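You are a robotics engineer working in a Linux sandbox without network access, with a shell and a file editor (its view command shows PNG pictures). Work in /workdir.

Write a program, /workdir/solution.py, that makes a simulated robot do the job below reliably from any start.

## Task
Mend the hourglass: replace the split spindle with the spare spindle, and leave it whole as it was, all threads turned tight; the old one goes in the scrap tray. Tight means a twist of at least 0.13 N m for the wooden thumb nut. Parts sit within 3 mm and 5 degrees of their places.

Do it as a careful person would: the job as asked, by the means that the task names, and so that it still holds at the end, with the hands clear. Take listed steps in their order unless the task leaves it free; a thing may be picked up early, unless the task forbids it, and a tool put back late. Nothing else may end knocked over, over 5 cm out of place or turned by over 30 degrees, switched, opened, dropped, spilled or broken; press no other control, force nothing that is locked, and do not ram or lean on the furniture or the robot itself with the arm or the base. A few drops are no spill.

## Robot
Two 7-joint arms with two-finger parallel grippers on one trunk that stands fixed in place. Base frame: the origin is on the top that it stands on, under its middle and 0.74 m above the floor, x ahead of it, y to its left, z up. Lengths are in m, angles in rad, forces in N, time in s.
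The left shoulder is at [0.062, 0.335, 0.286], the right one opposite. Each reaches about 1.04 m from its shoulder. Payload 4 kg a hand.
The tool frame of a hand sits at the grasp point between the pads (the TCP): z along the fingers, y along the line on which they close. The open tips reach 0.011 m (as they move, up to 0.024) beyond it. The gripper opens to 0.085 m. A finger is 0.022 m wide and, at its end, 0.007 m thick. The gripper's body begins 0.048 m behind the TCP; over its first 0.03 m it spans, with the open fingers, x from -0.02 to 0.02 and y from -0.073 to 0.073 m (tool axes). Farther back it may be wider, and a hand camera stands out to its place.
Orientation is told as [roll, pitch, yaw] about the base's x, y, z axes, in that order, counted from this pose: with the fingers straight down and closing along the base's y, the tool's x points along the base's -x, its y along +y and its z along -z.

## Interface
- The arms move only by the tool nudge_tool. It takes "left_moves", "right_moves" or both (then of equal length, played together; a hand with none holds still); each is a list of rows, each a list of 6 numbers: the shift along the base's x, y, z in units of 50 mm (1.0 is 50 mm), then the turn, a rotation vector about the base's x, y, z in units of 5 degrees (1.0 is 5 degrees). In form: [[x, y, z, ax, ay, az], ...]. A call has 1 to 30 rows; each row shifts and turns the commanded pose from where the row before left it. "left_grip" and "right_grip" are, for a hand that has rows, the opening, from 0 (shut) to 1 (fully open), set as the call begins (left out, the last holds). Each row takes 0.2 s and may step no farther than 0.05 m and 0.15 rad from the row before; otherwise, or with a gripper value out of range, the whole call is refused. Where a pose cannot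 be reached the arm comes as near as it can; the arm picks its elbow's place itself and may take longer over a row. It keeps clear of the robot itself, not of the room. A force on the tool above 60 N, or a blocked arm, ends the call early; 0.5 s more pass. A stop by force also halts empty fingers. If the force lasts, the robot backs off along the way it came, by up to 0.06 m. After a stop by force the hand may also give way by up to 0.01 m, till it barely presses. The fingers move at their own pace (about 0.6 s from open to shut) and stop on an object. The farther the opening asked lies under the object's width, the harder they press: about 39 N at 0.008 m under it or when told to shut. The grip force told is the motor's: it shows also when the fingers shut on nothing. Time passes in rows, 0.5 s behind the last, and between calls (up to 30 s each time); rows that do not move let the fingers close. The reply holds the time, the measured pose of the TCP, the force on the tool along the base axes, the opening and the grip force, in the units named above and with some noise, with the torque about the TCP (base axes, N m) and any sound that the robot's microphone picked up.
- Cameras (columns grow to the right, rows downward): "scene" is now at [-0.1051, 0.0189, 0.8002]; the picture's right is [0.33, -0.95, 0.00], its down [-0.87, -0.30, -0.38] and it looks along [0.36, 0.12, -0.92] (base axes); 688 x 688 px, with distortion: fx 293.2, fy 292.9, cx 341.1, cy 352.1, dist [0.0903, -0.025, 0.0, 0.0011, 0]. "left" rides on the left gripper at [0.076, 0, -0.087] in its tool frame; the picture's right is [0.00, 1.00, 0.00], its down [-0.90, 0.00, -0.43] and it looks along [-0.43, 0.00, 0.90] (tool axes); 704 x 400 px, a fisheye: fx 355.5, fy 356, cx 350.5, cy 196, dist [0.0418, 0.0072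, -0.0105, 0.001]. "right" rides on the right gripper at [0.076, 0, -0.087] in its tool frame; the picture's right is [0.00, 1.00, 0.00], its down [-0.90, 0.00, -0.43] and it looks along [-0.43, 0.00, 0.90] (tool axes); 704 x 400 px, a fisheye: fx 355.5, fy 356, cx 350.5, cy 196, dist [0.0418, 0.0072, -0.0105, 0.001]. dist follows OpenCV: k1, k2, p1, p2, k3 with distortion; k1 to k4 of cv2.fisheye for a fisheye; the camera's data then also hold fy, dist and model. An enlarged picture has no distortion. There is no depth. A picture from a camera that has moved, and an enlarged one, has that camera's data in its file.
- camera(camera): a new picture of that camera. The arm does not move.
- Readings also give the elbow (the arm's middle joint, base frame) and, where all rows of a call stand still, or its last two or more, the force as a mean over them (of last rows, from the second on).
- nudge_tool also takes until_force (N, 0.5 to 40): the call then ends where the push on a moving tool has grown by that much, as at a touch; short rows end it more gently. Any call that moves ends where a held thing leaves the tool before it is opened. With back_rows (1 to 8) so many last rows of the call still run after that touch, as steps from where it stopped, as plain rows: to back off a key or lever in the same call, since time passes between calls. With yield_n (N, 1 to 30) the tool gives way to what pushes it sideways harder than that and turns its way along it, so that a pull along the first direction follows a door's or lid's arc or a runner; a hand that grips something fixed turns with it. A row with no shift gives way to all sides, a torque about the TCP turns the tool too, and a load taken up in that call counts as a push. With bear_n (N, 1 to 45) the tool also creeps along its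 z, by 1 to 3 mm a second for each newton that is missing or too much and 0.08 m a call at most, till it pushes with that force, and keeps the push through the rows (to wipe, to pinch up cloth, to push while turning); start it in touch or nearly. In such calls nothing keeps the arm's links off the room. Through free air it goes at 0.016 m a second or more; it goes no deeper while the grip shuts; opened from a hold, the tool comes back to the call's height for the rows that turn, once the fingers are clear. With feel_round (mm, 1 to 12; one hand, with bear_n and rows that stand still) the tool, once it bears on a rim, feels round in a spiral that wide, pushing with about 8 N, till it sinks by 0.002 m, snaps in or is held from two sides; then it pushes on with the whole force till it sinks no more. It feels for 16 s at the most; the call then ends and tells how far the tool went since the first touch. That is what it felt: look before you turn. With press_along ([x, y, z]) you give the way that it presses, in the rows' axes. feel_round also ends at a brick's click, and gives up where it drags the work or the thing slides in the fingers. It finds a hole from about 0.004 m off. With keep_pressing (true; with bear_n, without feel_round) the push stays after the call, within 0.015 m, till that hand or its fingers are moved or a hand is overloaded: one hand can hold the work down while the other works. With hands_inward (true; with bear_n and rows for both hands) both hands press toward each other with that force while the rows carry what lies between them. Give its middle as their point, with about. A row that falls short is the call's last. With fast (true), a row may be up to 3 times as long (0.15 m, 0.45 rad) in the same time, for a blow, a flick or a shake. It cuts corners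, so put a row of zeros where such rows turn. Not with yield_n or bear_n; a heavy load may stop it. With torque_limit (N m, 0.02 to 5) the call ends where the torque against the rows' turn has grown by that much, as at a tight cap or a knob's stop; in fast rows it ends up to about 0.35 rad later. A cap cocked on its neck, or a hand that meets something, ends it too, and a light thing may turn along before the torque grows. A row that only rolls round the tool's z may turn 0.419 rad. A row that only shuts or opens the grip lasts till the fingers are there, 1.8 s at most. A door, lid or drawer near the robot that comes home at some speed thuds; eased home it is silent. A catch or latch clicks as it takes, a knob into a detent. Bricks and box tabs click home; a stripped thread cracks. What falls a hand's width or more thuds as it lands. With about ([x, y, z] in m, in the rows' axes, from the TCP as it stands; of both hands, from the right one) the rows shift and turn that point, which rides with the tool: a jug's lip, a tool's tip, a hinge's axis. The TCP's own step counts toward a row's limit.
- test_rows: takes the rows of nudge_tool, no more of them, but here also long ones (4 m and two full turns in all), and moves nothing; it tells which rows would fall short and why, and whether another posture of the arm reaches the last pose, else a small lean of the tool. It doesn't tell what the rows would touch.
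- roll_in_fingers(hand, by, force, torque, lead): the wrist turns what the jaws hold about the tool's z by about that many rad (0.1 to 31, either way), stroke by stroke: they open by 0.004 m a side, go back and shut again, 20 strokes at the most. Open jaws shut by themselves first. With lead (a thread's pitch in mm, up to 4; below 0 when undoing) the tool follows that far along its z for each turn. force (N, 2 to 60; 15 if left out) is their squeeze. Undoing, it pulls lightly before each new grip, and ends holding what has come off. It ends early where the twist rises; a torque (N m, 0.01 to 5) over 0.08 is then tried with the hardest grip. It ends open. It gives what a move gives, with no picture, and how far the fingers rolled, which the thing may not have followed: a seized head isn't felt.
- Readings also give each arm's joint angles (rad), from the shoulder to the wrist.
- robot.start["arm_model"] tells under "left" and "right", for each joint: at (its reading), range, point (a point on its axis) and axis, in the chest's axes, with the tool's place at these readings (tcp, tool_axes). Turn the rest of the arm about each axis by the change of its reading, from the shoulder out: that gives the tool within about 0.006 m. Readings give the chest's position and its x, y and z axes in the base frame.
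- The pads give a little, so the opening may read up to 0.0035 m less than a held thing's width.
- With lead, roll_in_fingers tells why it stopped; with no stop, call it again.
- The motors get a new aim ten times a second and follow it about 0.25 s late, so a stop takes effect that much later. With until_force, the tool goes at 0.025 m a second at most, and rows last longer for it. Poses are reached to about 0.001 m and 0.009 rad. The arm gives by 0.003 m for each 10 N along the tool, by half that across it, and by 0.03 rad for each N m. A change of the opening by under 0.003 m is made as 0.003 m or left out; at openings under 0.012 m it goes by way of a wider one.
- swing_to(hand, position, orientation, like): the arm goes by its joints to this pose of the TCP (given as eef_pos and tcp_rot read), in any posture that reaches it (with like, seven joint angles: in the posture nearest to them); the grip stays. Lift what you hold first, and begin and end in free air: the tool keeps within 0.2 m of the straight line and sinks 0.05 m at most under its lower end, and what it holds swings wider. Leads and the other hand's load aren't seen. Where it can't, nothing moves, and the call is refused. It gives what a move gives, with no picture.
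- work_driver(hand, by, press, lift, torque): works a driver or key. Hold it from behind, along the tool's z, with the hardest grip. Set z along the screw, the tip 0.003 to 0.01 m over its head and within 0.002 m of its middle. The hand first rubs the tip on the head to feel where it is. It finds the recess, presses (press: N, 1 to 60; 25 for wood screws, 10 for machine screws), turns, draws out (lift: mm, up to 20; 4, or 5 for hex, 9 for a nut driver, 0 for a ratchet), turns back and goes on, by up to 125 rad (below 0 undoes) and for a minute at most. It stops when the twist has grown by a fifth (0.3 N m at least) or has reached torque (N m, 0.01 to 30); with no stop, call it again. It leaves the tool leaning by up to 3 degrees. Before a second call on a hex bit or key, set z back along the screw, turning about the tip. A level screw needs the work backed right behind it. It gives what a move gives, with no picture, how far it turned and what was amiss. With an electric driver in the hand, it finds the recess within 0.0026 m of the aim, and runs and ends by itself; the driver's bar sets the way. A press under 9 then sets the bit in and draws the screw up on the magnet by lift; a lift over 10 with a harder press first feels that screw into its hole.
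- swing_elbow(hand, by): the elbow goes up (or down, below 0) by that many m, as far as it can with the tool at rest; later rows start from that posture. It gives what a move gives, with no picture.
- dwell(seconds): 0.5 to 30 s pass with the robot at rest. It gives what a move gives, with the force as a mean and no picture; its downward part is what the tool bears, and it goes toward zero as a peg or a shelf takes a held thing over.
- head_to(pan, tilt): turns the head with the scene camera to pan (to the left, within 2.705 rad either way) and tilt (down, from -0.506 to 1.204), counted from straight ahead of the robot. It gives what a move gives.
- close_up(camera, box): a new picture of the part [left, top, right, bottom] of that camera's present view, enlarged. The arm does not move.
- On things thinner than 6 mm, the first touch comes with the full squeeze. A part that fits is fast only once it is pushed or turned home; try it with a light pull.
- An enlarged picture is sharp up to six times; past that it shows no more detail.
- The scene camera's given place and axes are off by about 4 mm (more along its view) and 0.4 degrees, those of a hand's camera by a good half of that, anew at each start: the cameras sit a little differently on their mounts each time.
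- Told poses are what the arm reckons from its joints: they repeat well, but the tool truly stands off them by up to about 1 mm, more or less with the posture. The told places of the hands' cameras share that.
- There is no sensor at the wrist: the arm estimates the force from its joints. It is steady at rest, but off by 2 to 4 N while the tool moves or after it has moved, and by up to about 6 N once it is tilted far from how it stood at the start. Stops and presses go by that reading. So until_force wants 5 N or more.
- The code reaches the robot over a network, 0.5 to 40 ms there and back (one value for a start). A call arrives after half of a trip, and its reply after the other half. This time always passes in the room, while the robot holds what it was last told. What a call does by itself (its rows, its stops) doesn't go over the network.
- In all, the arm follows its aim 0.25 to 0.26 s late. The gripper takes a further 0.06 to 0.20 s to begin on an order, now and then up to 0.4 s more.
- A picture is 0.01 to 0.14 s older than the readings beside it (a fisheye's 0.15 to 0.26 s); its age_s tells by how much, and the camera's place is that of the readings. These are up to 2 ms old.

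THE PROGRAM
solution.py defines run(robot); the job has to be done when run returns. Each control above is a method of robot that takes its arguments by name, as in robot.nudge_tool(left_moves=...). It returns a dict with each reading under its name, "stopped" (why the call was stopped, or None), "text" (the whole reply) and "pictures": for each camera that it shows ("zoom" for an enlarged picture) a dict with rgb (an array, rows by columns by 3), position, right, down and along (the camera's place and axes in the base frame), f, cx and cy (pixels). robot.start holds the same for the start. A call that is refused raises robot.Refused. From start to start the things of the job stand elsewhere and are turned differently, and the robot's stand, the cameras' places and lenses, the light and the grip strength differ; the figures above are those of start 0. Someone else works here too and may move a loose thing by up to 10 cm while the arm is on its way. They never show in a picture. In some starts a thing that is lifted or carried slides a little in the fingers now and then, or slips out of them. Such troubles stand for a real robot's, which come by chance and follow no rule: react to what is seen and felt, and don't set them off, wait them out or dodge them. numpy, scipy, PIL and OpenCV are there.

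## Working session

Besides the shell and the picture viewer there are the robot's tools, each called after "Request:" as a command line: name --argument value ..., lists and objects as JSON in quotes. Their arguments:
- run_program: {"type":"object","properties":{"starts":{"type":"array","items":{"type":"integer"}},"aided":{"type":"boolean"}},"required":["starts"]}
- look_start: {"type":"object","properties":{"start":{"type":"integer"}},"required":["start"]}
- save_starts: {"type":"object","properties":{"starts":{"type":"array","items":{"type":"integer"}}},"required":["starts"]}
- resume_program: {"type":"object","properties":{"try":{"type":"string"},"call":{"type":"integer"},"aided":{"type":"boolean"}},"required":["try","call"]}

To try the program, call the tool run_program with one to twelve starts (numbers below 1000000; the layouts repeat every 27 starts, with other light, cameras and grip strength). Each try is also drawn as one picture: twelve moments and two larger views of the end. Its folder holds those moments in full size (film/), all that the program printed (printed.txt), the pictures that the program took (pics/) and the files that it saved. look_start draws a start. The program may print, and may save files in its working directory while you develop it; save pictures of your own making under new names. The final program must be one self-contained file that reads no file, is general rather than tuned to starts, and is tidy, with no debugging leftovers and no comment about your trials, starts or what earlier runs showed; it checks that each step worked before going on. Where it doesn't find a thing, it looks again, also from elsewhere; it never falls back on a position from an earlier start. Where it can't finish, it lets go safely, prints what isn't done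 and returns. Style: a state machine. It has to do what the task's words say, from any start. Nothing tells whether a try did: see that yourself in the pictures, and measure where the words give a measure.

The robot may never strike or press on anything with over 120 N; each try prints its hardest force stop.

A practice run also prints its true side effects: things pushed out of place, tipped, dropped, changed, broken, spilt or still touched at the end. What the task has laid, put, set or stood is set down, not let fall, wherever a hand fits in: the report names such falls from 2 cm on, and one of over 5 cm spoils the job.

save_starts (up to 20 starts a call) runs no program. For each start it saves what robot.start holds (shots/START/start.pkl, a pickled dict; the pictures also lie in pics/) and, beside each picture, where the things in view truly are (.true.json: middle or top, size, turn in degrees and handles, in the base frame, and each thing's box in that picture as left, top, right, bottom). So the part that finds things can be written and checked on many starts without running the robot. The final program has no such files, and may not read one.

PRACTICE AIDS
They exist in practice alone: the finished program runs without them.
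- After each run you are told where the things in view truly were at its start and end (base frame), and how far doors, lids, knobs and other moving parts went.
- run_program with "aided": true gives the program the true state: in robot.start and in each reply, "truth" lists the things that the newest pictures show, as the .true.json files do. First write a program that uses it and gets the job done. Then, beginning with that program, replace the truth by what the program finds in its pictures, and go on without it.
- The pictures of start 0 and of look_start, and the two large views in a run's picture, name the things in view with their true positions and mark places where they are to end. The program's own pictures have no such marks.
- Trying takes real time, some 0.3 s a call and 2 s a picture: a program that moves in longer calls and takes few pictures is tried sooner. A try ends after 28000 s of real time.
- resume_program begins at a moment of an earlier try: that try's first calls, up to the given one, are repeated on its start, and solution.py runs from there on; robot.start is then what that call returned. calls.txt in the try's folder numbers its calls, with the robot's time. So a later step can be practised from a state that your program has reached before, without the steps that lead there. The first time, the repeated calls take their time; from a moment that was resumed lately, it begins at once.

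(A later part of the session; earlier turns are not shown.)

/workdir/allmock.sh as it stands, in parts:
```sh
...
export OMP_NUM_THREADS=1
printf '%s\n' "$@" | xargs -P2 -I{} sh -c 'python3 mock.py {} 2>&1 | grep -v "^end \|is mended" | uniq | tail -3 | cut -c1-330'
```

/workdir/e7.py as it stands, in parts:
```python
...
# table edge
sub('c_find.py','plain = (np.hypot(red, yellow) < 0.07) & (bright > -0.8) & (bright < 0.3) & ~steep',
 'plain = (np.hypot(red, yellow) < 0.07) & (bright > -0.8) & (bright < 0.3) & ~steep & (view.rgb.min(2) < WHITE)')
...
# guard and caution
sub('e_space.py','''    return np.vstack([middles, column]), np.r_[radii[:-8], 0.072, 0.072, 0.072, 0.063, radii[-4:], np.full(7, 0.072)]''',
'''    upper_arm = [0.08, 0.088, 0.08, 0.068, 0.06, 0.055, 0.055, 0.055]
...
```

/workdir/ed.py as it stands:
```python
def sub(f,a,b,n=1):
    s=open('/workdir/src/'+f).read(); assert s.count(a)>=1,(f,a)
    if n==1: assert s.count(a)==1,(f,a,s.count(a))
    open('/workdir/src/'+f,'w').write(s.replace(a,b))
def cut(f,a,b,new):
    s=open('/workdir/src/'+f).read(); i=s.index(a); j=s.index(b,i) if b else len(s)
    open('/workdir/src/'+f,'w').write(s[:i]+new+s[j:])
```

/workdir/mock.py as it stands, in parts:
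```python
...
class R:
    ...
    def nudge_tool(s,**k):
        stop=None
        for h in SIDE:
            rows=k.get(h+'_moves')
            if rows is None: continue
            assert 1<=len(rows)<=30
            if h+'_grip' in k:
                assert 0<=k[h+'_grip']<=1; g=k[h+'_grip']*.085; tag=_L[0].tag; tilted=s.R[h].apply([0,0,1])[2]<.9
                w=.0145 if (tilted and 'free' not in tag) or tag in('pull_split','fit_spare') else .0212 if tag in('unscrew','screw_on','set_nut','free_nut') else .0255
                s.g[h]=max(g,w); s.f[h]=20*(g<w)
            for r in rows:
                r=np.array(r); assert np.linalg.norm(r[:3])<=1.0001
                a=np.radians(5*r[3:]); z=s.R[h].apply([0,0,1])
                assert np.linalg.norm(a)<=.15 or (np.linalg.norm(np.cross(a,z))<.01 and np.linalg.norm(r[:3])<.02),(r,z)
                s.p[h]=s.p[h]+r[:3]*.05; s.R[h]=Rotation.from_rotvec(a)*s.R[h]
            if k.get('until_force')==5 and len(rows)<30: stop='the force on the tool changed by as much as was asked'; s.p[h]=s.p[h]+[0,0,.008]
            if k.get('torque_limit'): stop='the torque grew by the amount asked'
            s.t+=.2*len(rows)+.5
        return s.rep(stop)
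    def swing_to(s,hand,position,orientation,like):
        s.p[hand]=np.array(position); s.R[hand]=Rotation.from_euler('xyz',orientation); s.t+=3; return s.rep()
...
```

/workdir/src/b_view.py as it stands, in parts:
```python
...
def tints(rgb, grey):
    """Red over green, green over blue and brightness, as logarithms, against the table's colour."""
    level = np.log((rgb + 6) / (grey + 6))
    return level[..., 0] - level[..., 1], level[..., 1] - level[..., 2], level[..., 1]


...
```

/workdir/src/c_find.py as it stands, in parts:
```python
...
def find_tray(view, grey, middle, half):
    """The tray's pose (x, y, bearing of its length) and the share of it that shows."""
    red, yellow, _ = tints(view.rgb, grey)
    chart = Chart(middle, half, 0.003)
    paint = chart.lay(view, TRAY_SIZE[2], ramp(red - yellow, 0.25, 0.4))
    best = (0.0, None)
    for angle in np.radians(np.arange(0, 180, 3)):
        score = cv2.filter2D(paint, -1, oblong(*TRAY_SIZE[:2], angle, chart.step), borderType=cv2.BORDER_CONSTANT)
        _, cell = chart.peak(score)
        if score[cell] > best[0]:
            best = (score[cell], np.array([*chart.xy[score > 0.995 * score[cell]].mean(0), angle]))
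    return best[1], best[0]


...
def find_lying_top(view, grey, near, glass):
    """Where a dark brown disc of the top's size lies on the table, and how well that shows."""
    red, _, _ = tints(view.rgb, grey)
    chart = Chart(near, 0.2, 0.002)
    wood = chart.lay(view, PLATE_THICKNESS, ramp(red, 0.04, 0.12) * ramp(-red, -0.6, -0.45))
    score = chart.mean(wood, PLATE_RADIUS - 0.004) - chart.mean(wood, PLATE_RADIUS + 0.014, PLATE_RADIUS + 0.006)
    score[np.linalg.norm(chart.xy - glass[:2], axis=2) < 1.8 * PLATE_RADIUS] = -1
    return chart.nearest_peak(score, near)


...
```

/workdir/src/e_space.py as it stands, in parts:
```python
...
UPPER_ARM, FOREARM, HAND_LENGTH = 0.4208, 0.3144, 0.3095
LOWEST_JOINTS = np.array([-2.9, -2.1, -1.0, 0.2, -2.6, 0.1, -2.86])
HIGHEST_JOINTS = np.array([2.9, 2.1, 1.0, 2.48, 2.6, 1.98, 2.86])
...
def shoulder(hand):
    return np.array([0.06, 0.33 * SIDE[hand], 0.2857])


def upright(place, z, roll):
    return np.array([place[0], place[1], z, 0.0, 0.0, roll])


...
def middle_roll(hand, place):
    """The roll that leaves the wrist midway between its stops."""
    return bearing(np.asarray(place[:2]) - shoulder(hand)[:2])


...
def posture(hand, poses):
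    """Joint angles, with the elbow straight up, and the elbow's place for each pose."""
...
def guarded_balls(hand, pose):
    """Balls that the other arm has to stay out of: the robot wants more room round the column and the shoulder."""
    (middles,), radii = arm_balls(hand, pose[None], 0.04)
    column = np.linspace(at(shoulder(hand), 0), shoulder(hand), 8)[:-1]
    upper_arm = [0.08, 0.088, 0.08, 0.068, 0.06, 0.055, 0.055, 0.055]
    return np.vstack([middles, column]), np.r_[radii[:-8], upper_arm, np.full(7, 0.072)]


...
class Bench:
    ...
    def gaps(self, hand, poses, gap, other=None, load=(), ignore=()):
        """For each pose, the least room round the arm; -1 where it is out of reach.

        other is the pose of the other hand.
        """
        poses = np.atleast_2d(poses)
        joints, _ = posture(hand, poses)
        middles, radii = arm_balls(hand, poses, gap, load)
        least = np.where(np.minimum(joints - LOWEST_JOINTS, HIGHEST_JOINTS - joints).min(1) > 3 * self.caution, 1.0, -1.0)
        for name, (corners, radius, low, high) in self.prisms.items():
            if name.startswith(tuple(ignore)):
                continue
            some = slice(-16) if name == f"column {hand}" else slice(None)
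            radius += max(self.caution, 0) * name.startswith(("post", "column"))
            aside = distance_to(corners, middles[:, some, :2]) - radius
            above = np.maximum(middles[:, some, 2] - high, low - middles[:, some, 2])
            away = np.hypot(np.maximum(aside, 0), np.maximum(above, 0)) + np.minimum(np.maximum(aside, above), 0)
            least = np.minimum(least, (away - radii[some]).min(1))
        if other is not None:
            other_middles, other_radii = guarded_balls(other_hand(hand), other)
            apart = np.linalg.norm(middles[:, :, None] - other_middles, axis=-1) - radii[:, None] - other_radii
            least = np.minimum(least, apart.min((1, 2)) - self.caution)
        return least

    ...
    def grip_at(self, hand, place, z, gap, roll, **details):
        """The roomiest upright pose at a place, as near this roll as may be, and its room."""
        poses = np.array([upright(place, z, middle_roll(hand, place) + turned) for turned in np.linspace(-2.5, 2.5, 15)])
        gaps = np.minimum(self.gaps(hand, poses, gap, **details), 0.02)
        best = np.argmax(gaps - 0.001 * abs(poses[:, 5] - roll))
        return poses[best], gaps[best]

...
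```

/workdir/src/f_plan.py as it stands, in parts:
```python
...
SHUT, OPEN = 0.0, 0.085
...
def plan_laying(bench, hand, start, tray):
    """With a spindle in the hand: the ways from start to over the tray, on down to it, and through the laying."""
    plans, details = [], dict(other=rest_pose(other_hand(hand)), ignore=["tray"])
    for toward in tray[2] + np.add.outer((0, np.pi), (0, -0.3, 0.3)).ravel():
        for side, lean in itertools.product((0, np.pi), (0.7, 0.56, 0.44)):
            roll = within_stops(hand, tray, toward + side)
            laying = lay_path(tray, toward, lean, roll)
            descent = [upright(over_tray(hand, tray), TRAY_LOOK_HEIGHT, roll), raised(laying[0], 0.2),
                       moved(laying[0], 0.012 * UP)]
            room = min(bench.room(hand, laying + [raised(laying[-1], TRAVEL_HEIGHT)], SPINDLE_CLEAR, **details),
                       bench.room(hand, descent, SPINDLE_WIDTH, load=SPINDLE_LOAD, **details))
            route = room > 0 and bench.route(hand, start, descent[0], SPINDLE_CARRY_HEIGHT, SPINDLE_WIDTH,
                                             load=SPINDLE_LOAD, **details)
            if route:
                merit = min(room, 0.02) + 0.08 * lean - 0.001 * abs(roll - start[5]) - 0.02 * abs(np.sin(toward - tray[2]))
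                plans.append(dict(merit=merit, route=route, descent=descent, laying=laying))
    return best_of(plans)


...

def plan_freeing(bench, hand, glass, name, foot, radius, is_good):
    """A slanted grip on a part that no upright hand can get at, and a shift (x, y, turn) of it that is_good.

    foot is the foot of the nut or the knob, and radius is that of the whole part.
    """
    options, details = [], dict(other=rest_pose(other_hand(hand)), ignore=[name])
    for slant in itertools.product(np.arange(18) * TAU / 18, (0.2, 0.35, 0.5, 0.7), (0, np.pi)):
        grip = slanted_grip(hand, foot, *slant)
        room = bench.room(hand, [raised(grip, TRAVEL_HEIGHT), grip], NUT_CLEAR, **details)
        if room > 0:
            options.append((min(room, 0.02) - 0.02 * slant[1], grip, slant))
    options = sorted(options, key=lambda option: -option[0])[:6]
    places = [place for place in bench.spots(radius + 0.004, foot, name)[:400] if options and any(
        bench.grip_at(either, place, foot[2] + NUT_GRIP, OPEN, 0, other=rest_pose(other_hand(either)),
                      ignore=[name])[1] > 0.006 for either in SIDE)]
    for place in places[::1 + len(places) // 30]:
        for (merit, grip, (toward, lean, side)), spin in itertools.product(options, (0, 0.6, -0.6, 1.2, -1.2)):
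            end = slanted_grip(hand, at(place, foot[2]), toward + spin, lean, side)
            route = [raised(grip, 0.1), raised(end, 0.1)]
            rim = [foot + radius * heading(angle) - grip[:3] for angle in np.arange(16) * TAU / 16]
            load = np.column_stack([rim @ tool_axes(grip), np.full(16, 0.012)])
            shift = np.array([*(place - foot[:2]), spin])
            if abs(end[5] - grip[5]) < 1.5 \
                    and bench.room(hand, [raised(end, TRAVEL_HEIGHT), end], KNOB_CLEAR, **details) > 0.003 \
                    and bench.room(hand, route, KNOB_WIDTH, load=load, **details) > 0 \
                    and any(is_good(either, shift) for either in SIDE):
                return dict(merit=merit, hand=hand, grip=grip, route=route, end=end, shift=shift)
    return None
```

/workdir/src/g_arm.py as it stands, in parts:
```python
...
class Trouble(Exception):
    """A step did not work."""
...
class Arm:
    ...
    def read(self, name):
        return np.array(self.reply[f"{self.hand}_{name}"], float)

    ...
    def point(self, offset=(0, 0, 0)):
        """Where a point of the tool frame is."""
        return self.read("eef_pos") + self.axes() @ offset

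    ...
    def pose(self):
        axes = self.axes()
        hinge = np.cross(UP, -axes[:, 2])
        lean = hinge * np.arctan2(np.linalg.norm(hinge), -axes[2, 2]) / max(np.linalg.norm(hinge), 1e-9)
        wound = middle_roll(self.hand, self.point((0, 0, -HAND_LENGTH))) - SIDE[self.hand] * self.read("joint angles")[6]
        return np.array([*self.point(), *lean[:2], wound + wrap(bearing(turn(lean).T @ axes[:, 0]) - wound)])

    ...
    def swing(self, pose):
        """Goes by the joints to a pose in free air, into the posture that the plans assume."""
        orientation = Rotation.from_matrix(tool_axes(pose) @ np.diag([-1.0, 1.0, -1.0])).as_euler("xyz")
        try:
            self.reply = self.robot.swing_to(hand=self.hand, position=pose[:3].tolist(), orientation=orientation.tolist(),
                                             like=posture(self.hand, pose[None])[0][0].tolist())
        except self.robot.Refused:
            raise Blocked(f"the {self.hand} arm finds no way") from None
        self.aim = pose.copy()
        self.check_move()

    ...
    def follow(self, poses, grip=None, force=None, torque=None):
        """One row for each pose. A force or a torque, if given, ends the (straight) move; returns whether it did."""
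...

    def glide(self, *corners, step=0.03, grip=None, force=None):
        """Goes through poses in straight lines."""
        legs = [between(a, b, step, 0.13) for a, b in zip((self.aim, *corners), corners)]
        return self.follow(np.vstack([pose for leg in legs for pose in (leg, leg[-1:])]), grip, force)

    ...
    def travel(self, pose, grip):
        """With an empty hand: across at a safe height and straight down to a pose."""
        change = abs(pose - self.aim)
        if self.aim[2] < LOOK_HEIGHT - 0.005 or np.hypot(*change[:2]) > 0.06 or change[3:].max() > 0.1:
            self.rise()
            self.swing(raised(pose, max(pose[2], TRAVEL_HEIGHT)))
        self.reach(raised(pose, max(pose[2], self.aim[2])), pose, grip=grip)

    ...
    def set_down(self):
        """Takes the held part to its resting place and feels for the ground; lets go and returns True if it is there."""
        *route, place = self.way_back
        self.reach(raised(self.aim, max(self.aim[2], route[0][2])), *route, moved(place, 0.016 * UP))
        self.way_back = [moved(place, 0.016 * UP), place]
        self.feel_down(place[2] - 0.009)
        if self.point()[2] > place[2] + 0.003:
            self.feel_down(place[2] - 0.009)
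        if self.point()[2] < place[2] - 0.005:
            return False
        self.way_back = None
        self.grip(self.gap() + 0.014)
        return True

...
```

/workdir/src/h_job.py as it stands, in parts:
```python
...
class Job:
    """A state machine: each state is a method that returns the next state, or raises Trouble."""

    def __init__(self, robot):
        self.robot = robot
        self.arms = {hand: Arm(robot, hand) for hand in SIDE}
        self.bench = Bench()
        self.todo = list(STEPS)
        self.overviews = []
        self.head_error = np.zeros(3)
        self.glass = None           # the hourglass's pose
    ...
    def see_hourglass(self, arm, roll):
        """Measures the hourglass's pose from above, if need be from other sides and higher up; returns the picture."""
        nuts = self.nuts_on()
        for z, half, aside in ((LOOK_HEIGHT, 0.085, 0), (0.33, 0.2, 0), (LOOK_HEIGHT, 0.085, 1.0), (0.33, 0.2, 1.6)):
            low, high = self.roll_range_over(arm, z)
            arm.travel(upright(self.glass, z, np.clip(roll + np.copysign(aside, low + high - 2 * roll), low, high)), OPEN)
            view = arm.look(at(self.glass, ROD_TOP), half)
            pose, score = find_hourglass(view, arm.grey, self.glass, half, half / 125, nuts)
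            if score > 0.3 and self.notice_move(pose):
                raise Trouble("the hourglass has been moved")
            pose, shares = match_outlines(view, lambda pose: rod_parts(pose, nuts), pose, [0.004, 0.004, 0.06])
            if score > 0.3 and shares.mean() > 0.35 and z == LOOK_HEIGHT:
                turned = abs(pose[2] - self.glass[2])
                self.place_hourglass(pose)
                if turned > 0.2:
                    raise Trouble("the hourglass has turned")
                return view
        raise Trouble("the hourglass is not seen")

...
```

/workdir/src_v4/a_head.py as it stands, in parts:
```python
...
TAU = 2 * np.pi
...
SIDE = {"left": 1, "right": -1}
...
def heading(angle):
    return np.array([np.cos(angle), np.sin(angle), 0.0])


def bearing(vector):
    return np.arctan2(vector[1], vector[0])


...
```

```bash
cd /workdir; export OMP_NUM_THREADS=1; cat > e8.py <<'E'
from ed import *
sub('e_space.py','''    upper_arm = [0.08, 0.088, 0.08, 0.068, 0.06, 0.055, 0.055, 0.055]
    return np.vstack([middles, column]), np.r_[radii[:-8], upper_arm, np.full(7, 0.072)]''',
'''    bulge = middles[-8:-5] + 0.02 * heading(bearing(middles[-16] - shoulder(hand)) + SIDE[hand] * TAU / 4)
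    upper_arm = [0.072, 0.072, 0.072, 0.063, 0.055, 0.055, 0.055, 0.055]
    return np.vstack([middles, column, bulge]), np.r_[radii[:-8], upper_arm, np.full(10, 0.072)]''')
E
python3 e8.py && ./build.sh dev && sed -i 's/s.p\[h\]+\[0,0,.008\]/s.p[h]+[0,0,.008 if s.p[h][2]<.1 else .003]/' mock.py && sed -i 's/tail -3 | cut -c1-330/tail -2 | cut -c1-230/' allmock.sh && time ./allmock.sh 3 4 5 6 8 15 16 18 19 20 21 23 26
```

```text
2011 solution.py
3 [Hl m0.4 spin40 01] [Hl m0.8 spin0 01] [Hl m0.4 spin120 2] [Hl m0.8 spin0 2] liL-35 liR0 puL74 pu- fe- feR19 ca- caR19 seL19 seR19 se- seR20 se- seR18 [Hl m0.8 spin0 02] [Hl m0.4 spin120 1] [Hl m0.8 spin0 1] 23s
4 [Hl m1.8 spin0 01] [Hl m1.1 spin120 2] [Hl m1.5 spin0 2] li- liR15 puL74 pu- fe- feR4 ca- caR19 se- seR18 se- seR20 se- seR18 [Hl m1.6 spin0 02] [Hl m1.4 spin-120 1] [Hl m1.8 spin0 1] 26s
5 [Hl m1.9 spin0 02] [Hr m1.9 spin0 1] liL-58 liR-142 puL74 puR74 feL3 fe- caL19 ca- seL13 seR21 seL20 seR21 seL21 seR19 [Hl m1.9 spin0 02] [Hr m1.9 spin0 1] 27s
6 [Hr m1.6 spin0 12] [Hr m1.0 spin120 0] [Hr m1.4 spin0 0] li- liR-188 puL67 puR75 feL16 fe- ca- caR19 seL20 seR21 seL18 se- seL14 se- [Hr m1.4 spin0 01] [Hr m1.2 spin-120 2] [Hr m1.6 spin0 2] 29s
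8 [Hl m1.5 spin0 01] [Hl m0.9 spin120 2] [Hl m1.3 spin0 2] liL-24 liR19 puL75 pu- fe- feR7 ca- caR19 seL19 seR19 se- seR18 se- seR17 [Hl m1.3 spin0 02] [Hl m1.1 spin-120 1] [Hl m1.5 spin0 1] 24s
15 [Hl m1.9 spin0 01] [Hl m1.3 spin120 2] [Hl m1.7 spin0 2] liL8 liR33 puL74 pu- fe- feR8 ca- caR19 se- seR21 seL18 seR18 se- seR19 [Hl m1.7 spin0 02] [Hl m1.5 spin-120 1] [Hl m1.9 spin0 1] 22s
18 [Hr m0.6 spin20 01] [Hr m1.0 spin0 01] [Hr m0.6 spin120 2] [Hr m1.0 spin0 2] liL-29 liR-198 puL75 puR75 feL19 fe- caL18 ca- seL18 seR17 seL12 se- seL21 seR21 [Hr m1.1 spin0 02] [Hr m0.7 spin120 1] [Hr m1.1 spin0 1] 21s
16 [Hr m1.8 spin0 12] [Hl m1.7 spin0 0] liL-50 liR-228 pu- puR75 feL19 fe- caL19 ca- seL21 seR21 seL17 seR19 seL21 se- [Hr m1.8 spin0 12] [Hl m1.7 spin0 0] 26s
20 [Hl m1.9 spin0 01] [Hl m1.3 spin120 2] [Hl m1.7 spin0 2] liL-48 liR-48 puL75 pu- fe- feR6 caL18 caR18 seL12 seR13 seL20 seR19 seL21 seR21 [Hl m1.7 spin0 02] [Hl m1.5 spin-120 1] [Hl m1.9 spin0 1] 24s
19 [Hr m1.7 spin0 12] [Hr m1.1 spin120 0] [Hr m1.5 spin0 0] li- liR-232 pu- puR74 feL7 fe- ca- caR19 seL18 se- seL20 seR20 seL19 se- [Hr m1.5 spin0 01] [Hr m1.3 spin-120 2] [Hr m1.7 spin0 2] 40s
21 [Hl m0.8 spin20 02] [Hl m1.2 spin0 02] [Hr m1.0 spin0 1] liL-88 liR11 puL74 pu- fe- feR5 ca- caR19 seL19 seR19 seL20 seR21 seL20 seR19 [Hl m1.2 spin0 02] [Hr m1.0 spin0 1] 22s
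26 [Hl m1.8 spin0 12] [Hl m1.2 spin120 0] [Hl m1.6 spin0 0] liL-174 liR-184 pu- puR75 feL6 fe- caL9 ca- se- seR20 seL17 seR19 se- seR20 [Hl m1.6 spin0 01] [Hl m1.4 spin-120 2] [Hl m1.8 spin0 2] 30s
23 [Hl m1.7 spin0 12] [Hr m0.7 spin120 0] [Hr m1.1 spin0 0] li- liR-171 puL75 puR75 feL1 fe- ca- caR19 seL21 seR21 se- seR18 se- seR20 [Hl m1.6 spin0 01] [Hl m1.4 spin-120 2] [Hl m1.8 spin0 2] 48s
real	3m9.315s
user	6m2.545s
sys	0m2.595s
```

```bash
cd /workdir; ./build.sh final; awk 'length>120{print FILENAME":"FNR": "length}' src/*.py; python3 -m pyflakes solution.py 2>&1 | head; python3 - <<'E'
import re,collections,ast
s=open('solution.py').read(); t=ast.parse(s)
names=collections.Counter(re.findall(r'[A-Za-z_]\w*',s))
for n in ast.walk(t):
    if isinstance(n,(ast.FunctionDef,ast.ClassDef)) and names[n.name]<2: print('def',n.name)
    if isinstance(n,ast.Name) and isinstance(n.ctx,ast.Store) and names[n.id]<2: print('var',n.id)
for f in ast.walk(t):
    if isinstance(f,ast.FunctionDef):
        st={n.id for n in ast.walk(f) if isinstance(n,ast.Name) and isinstance(n.ctx,ast.Store)}|{a.arg for a in f.args.args}; ld={n.id for n in ast.walk(f) if isinstance(n,ast.Name) and isinstance(n.ctx,ast.Load)}
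        if st-ld-{'_','self'}: print(f.name,st-ld-{'_','self'})
E
grep -n 'torque' src/g_arm.py src/h_job.py
```

```text
1910 solution.py
src/e_space.py:182: 122
src/e_space.py:229: 121
src/f_plan.py:186: 123
src/g_arm.py:52: 121
src/g_arm.py:67: 122
src/g_arm.py:197: 121
src/h_job.py:235: 122
python3.13: No module named pyflakes
def survey
def calibrate
def turn_back
def unscrew
def lift_top
def pull_split
def fit_spare
def free_top
def fit_top
def free_nut
def set_nut
def screw_on
def inspect
def give_up
find_split {'yellow'}
plan_freeing {'glass'}
src/g_arm.py:82:    def follow(self, poses, grip=None, force=None, torque=None):
src/g_arm.py:83:        """One row for each pose. A force or a torque, if given, ends the (straight) move; returns whether it did."""
src/g_arm.py:98:            if torque is not None:
src/g_arm.py:99:                orders["torque_limit"] = torque
src/h_job.py:636:        """Turns the nut on by this angle at the most; returns whether the twist rose to the tightening torque."""
src/h_job.py:637:        reply = self.robot.roll_in_fingers(hand=arm.hand, by=angle, torque=TIGHT_TORQUE, lead=THREAD_PITCH * 1000)
src/h_job.py:641:        return "rose to the torque" in reply["text"]
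```

```bash
cd /workdir; export OMP_NUM_THREADS=1; cat > e9.py <<'E'
from ed import *
s=open('src/a_head.py').read()
open('src/a_head.py','w').write('''"""Mends the hourglass: swaps its split spindle for the spare and screws it together again.

One hand steadies the hourglass by a spindle while the other turns the thumb nuts. Nuts and top wait on bare spots
of the table while the split spindle is laid in the scrap tray and the spare is slipped on its rod. Every thing is
found in the head's pictures and measured with the camera of the hand that is about to take it.

The file goes from pictures (View, find_..., fit_...) over room to move (Bench, plan_...) and one arm's moves (Arm)
to the state machine (Job).
"""

'''+s)
sub('c_find.py','''    red, yellow, _ = tints(view.rgb, grey)
    rim =''','''    red, _, _ = tints(view.rgb, grey)
    rim =''')
sub('f_plan.py','def plan_freeing(bench, hand, glass, name','def plan_freeing(bench, hand, _glass, name')
sub('g_arm.py','''grip=None, force=None, torque=None):
        """One row for each pose. A force or a torque, if given, ends''','''grip=None, force=None):
        """One row for each pose. A force, if given, ends''')
sub('g_arm.py','''            if torque is not None:
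                orders["torque_limit"] = torque
''','')
sub('g_arm.py','self.follow(np.vstack([pose for leg in legs for pose in (leg, leg[-1:])]), grip, force)','self.follow(np.vstack([pose for leg in legs for pose in (leg, leg[-1:])]), grip, force)')
sub('e_space.py','''        least = np.where(np.minimum(joints - LOWEST_JOINTS, HIGHEST_JOINTS - joints).min(1) > 3 * self.caution, 1.0, -1.0)
''','''        leeway = np.minimum(joints - LOWEST_JOINTS, HIGHEST_JOINTS - joints).min(1)
        least = np.where(leeway > 3 * self.caution, 1.0, -1.0)
''')
sub('e_space.py','''        poses = np.array([upright(place, z, middle_roll(hand, place) + turned) for turned in np.linspace(-2.5, 2.5, 15)])
''','''        poses = np.array([upright(place, z, turned) for turned in middle_roll(hand, place) + np.linspace(-2.5, 2.5, 15)])
'''.replace('for turned in','for each in').replace('z, turned','z, each'))
sub('f_plan.py','''                merit = min(room, 0.02) + 0.08 * lean - 0.001 * abs(roll - start[5]) - 0.02 * abs(np.sin(toward - tray[2]))
''','''                askew = abs(np.sin(toward - tray[2]))
                merit = min(room, 0.02) + 0.08 * lean - 0.001 * abs(roll - start[5]) - 0.02 * askew
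''')
sub('g_arm.py','''        wound = middle_roll(self.hand, self.point((0, 0, -HAND_LENGTH))) - SIDE[self.hand] * self.read("joint angles")[6]
''','''        wrist = self.point((0, 0, -HAND_LENGTH))
        wound = middle_roll(self.hand, wrist) - SIDE[self.hand] * self.read("joint angles")[6]
''')
sub('g_arm.py','''        try:
            self.reply = self.robot.swing_to(hand=self.hand, position=pose[:3].tolist(), orientation=orientation.tolist(),
                                             like=posture(self.hand, pose[None])[0][0].tolist())
''','''        (joints,), _ = posture(self.hand, pose[None])
        try:
            self.reply = self.robot.swing_to(hand=self.hand, position=pose[:3].tolist(),
                                             orientation=orientation.tolist(), like=joints.tolist())
''')
sub('g_arm.py','"""Takes the held part to its resting place and feels for the ground; lets go and returns True if it is there."""','"""Takes the held part to its resting place and lets go of it; returns False if no ground is felt there."""')
sub('h_job.py','''            arm.travel(upright(self.glass, z, np.clip(roll + np.copysign(aside, low + high - 2 * roll), low, high)), OPEN)
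''','''            turned_aside = roll + np.copysign(aside, low + high - 2 * roll)
            arm.travel(upright(self.glass, z, np.clip(turned_aside, low, high)), OPEN)
''')
sub('h_job.py','''    """A state machine: each state is a method that returns the next state, or raises Trouble."""
''','''    """A state machine: each state is the method of its name, which returns the next state or raises Trouble.

    After any failure the hands withdraw, the table is surveyed anew and the job goes on with what is left to do.
    """
''')
E
python3 e9.py && ./build.sh final && awk 'length>120{print FILENAME":"FNR": "length}' src/*.py; ./build.sh dev && ./allmock.sh 0 18; rm -rf src_v5; cp -r src src_v5
```

```text
1926 solution.py
2027 solution.py
0 [Hr m1.8 spin0 12] [Hl m1.8 spin0 0] liL-70 liR-146 pu- puR75 feL19 fe- caL19 ca- seL21 seR20 seL18 seR20 seL20 se- [Hr m1.8 spin0 12] [Hl m1.8 spin0 0] 27s
18 [Hr m0.6 spin20 01] [Hr m1.0 spin0 01] [Hr m0.6 spin120 2] [Hr m1.0 spin0 2] liL-29 liR-198 puL75 puR75 feL19 fe- caL18 ca- seL18 seR17 seL12 se- seL21 seR21 [Hr m1.1 spin0 02] [Hr m0.7 spin120 1] [Hr m1.1 spin0 1] 28s
```

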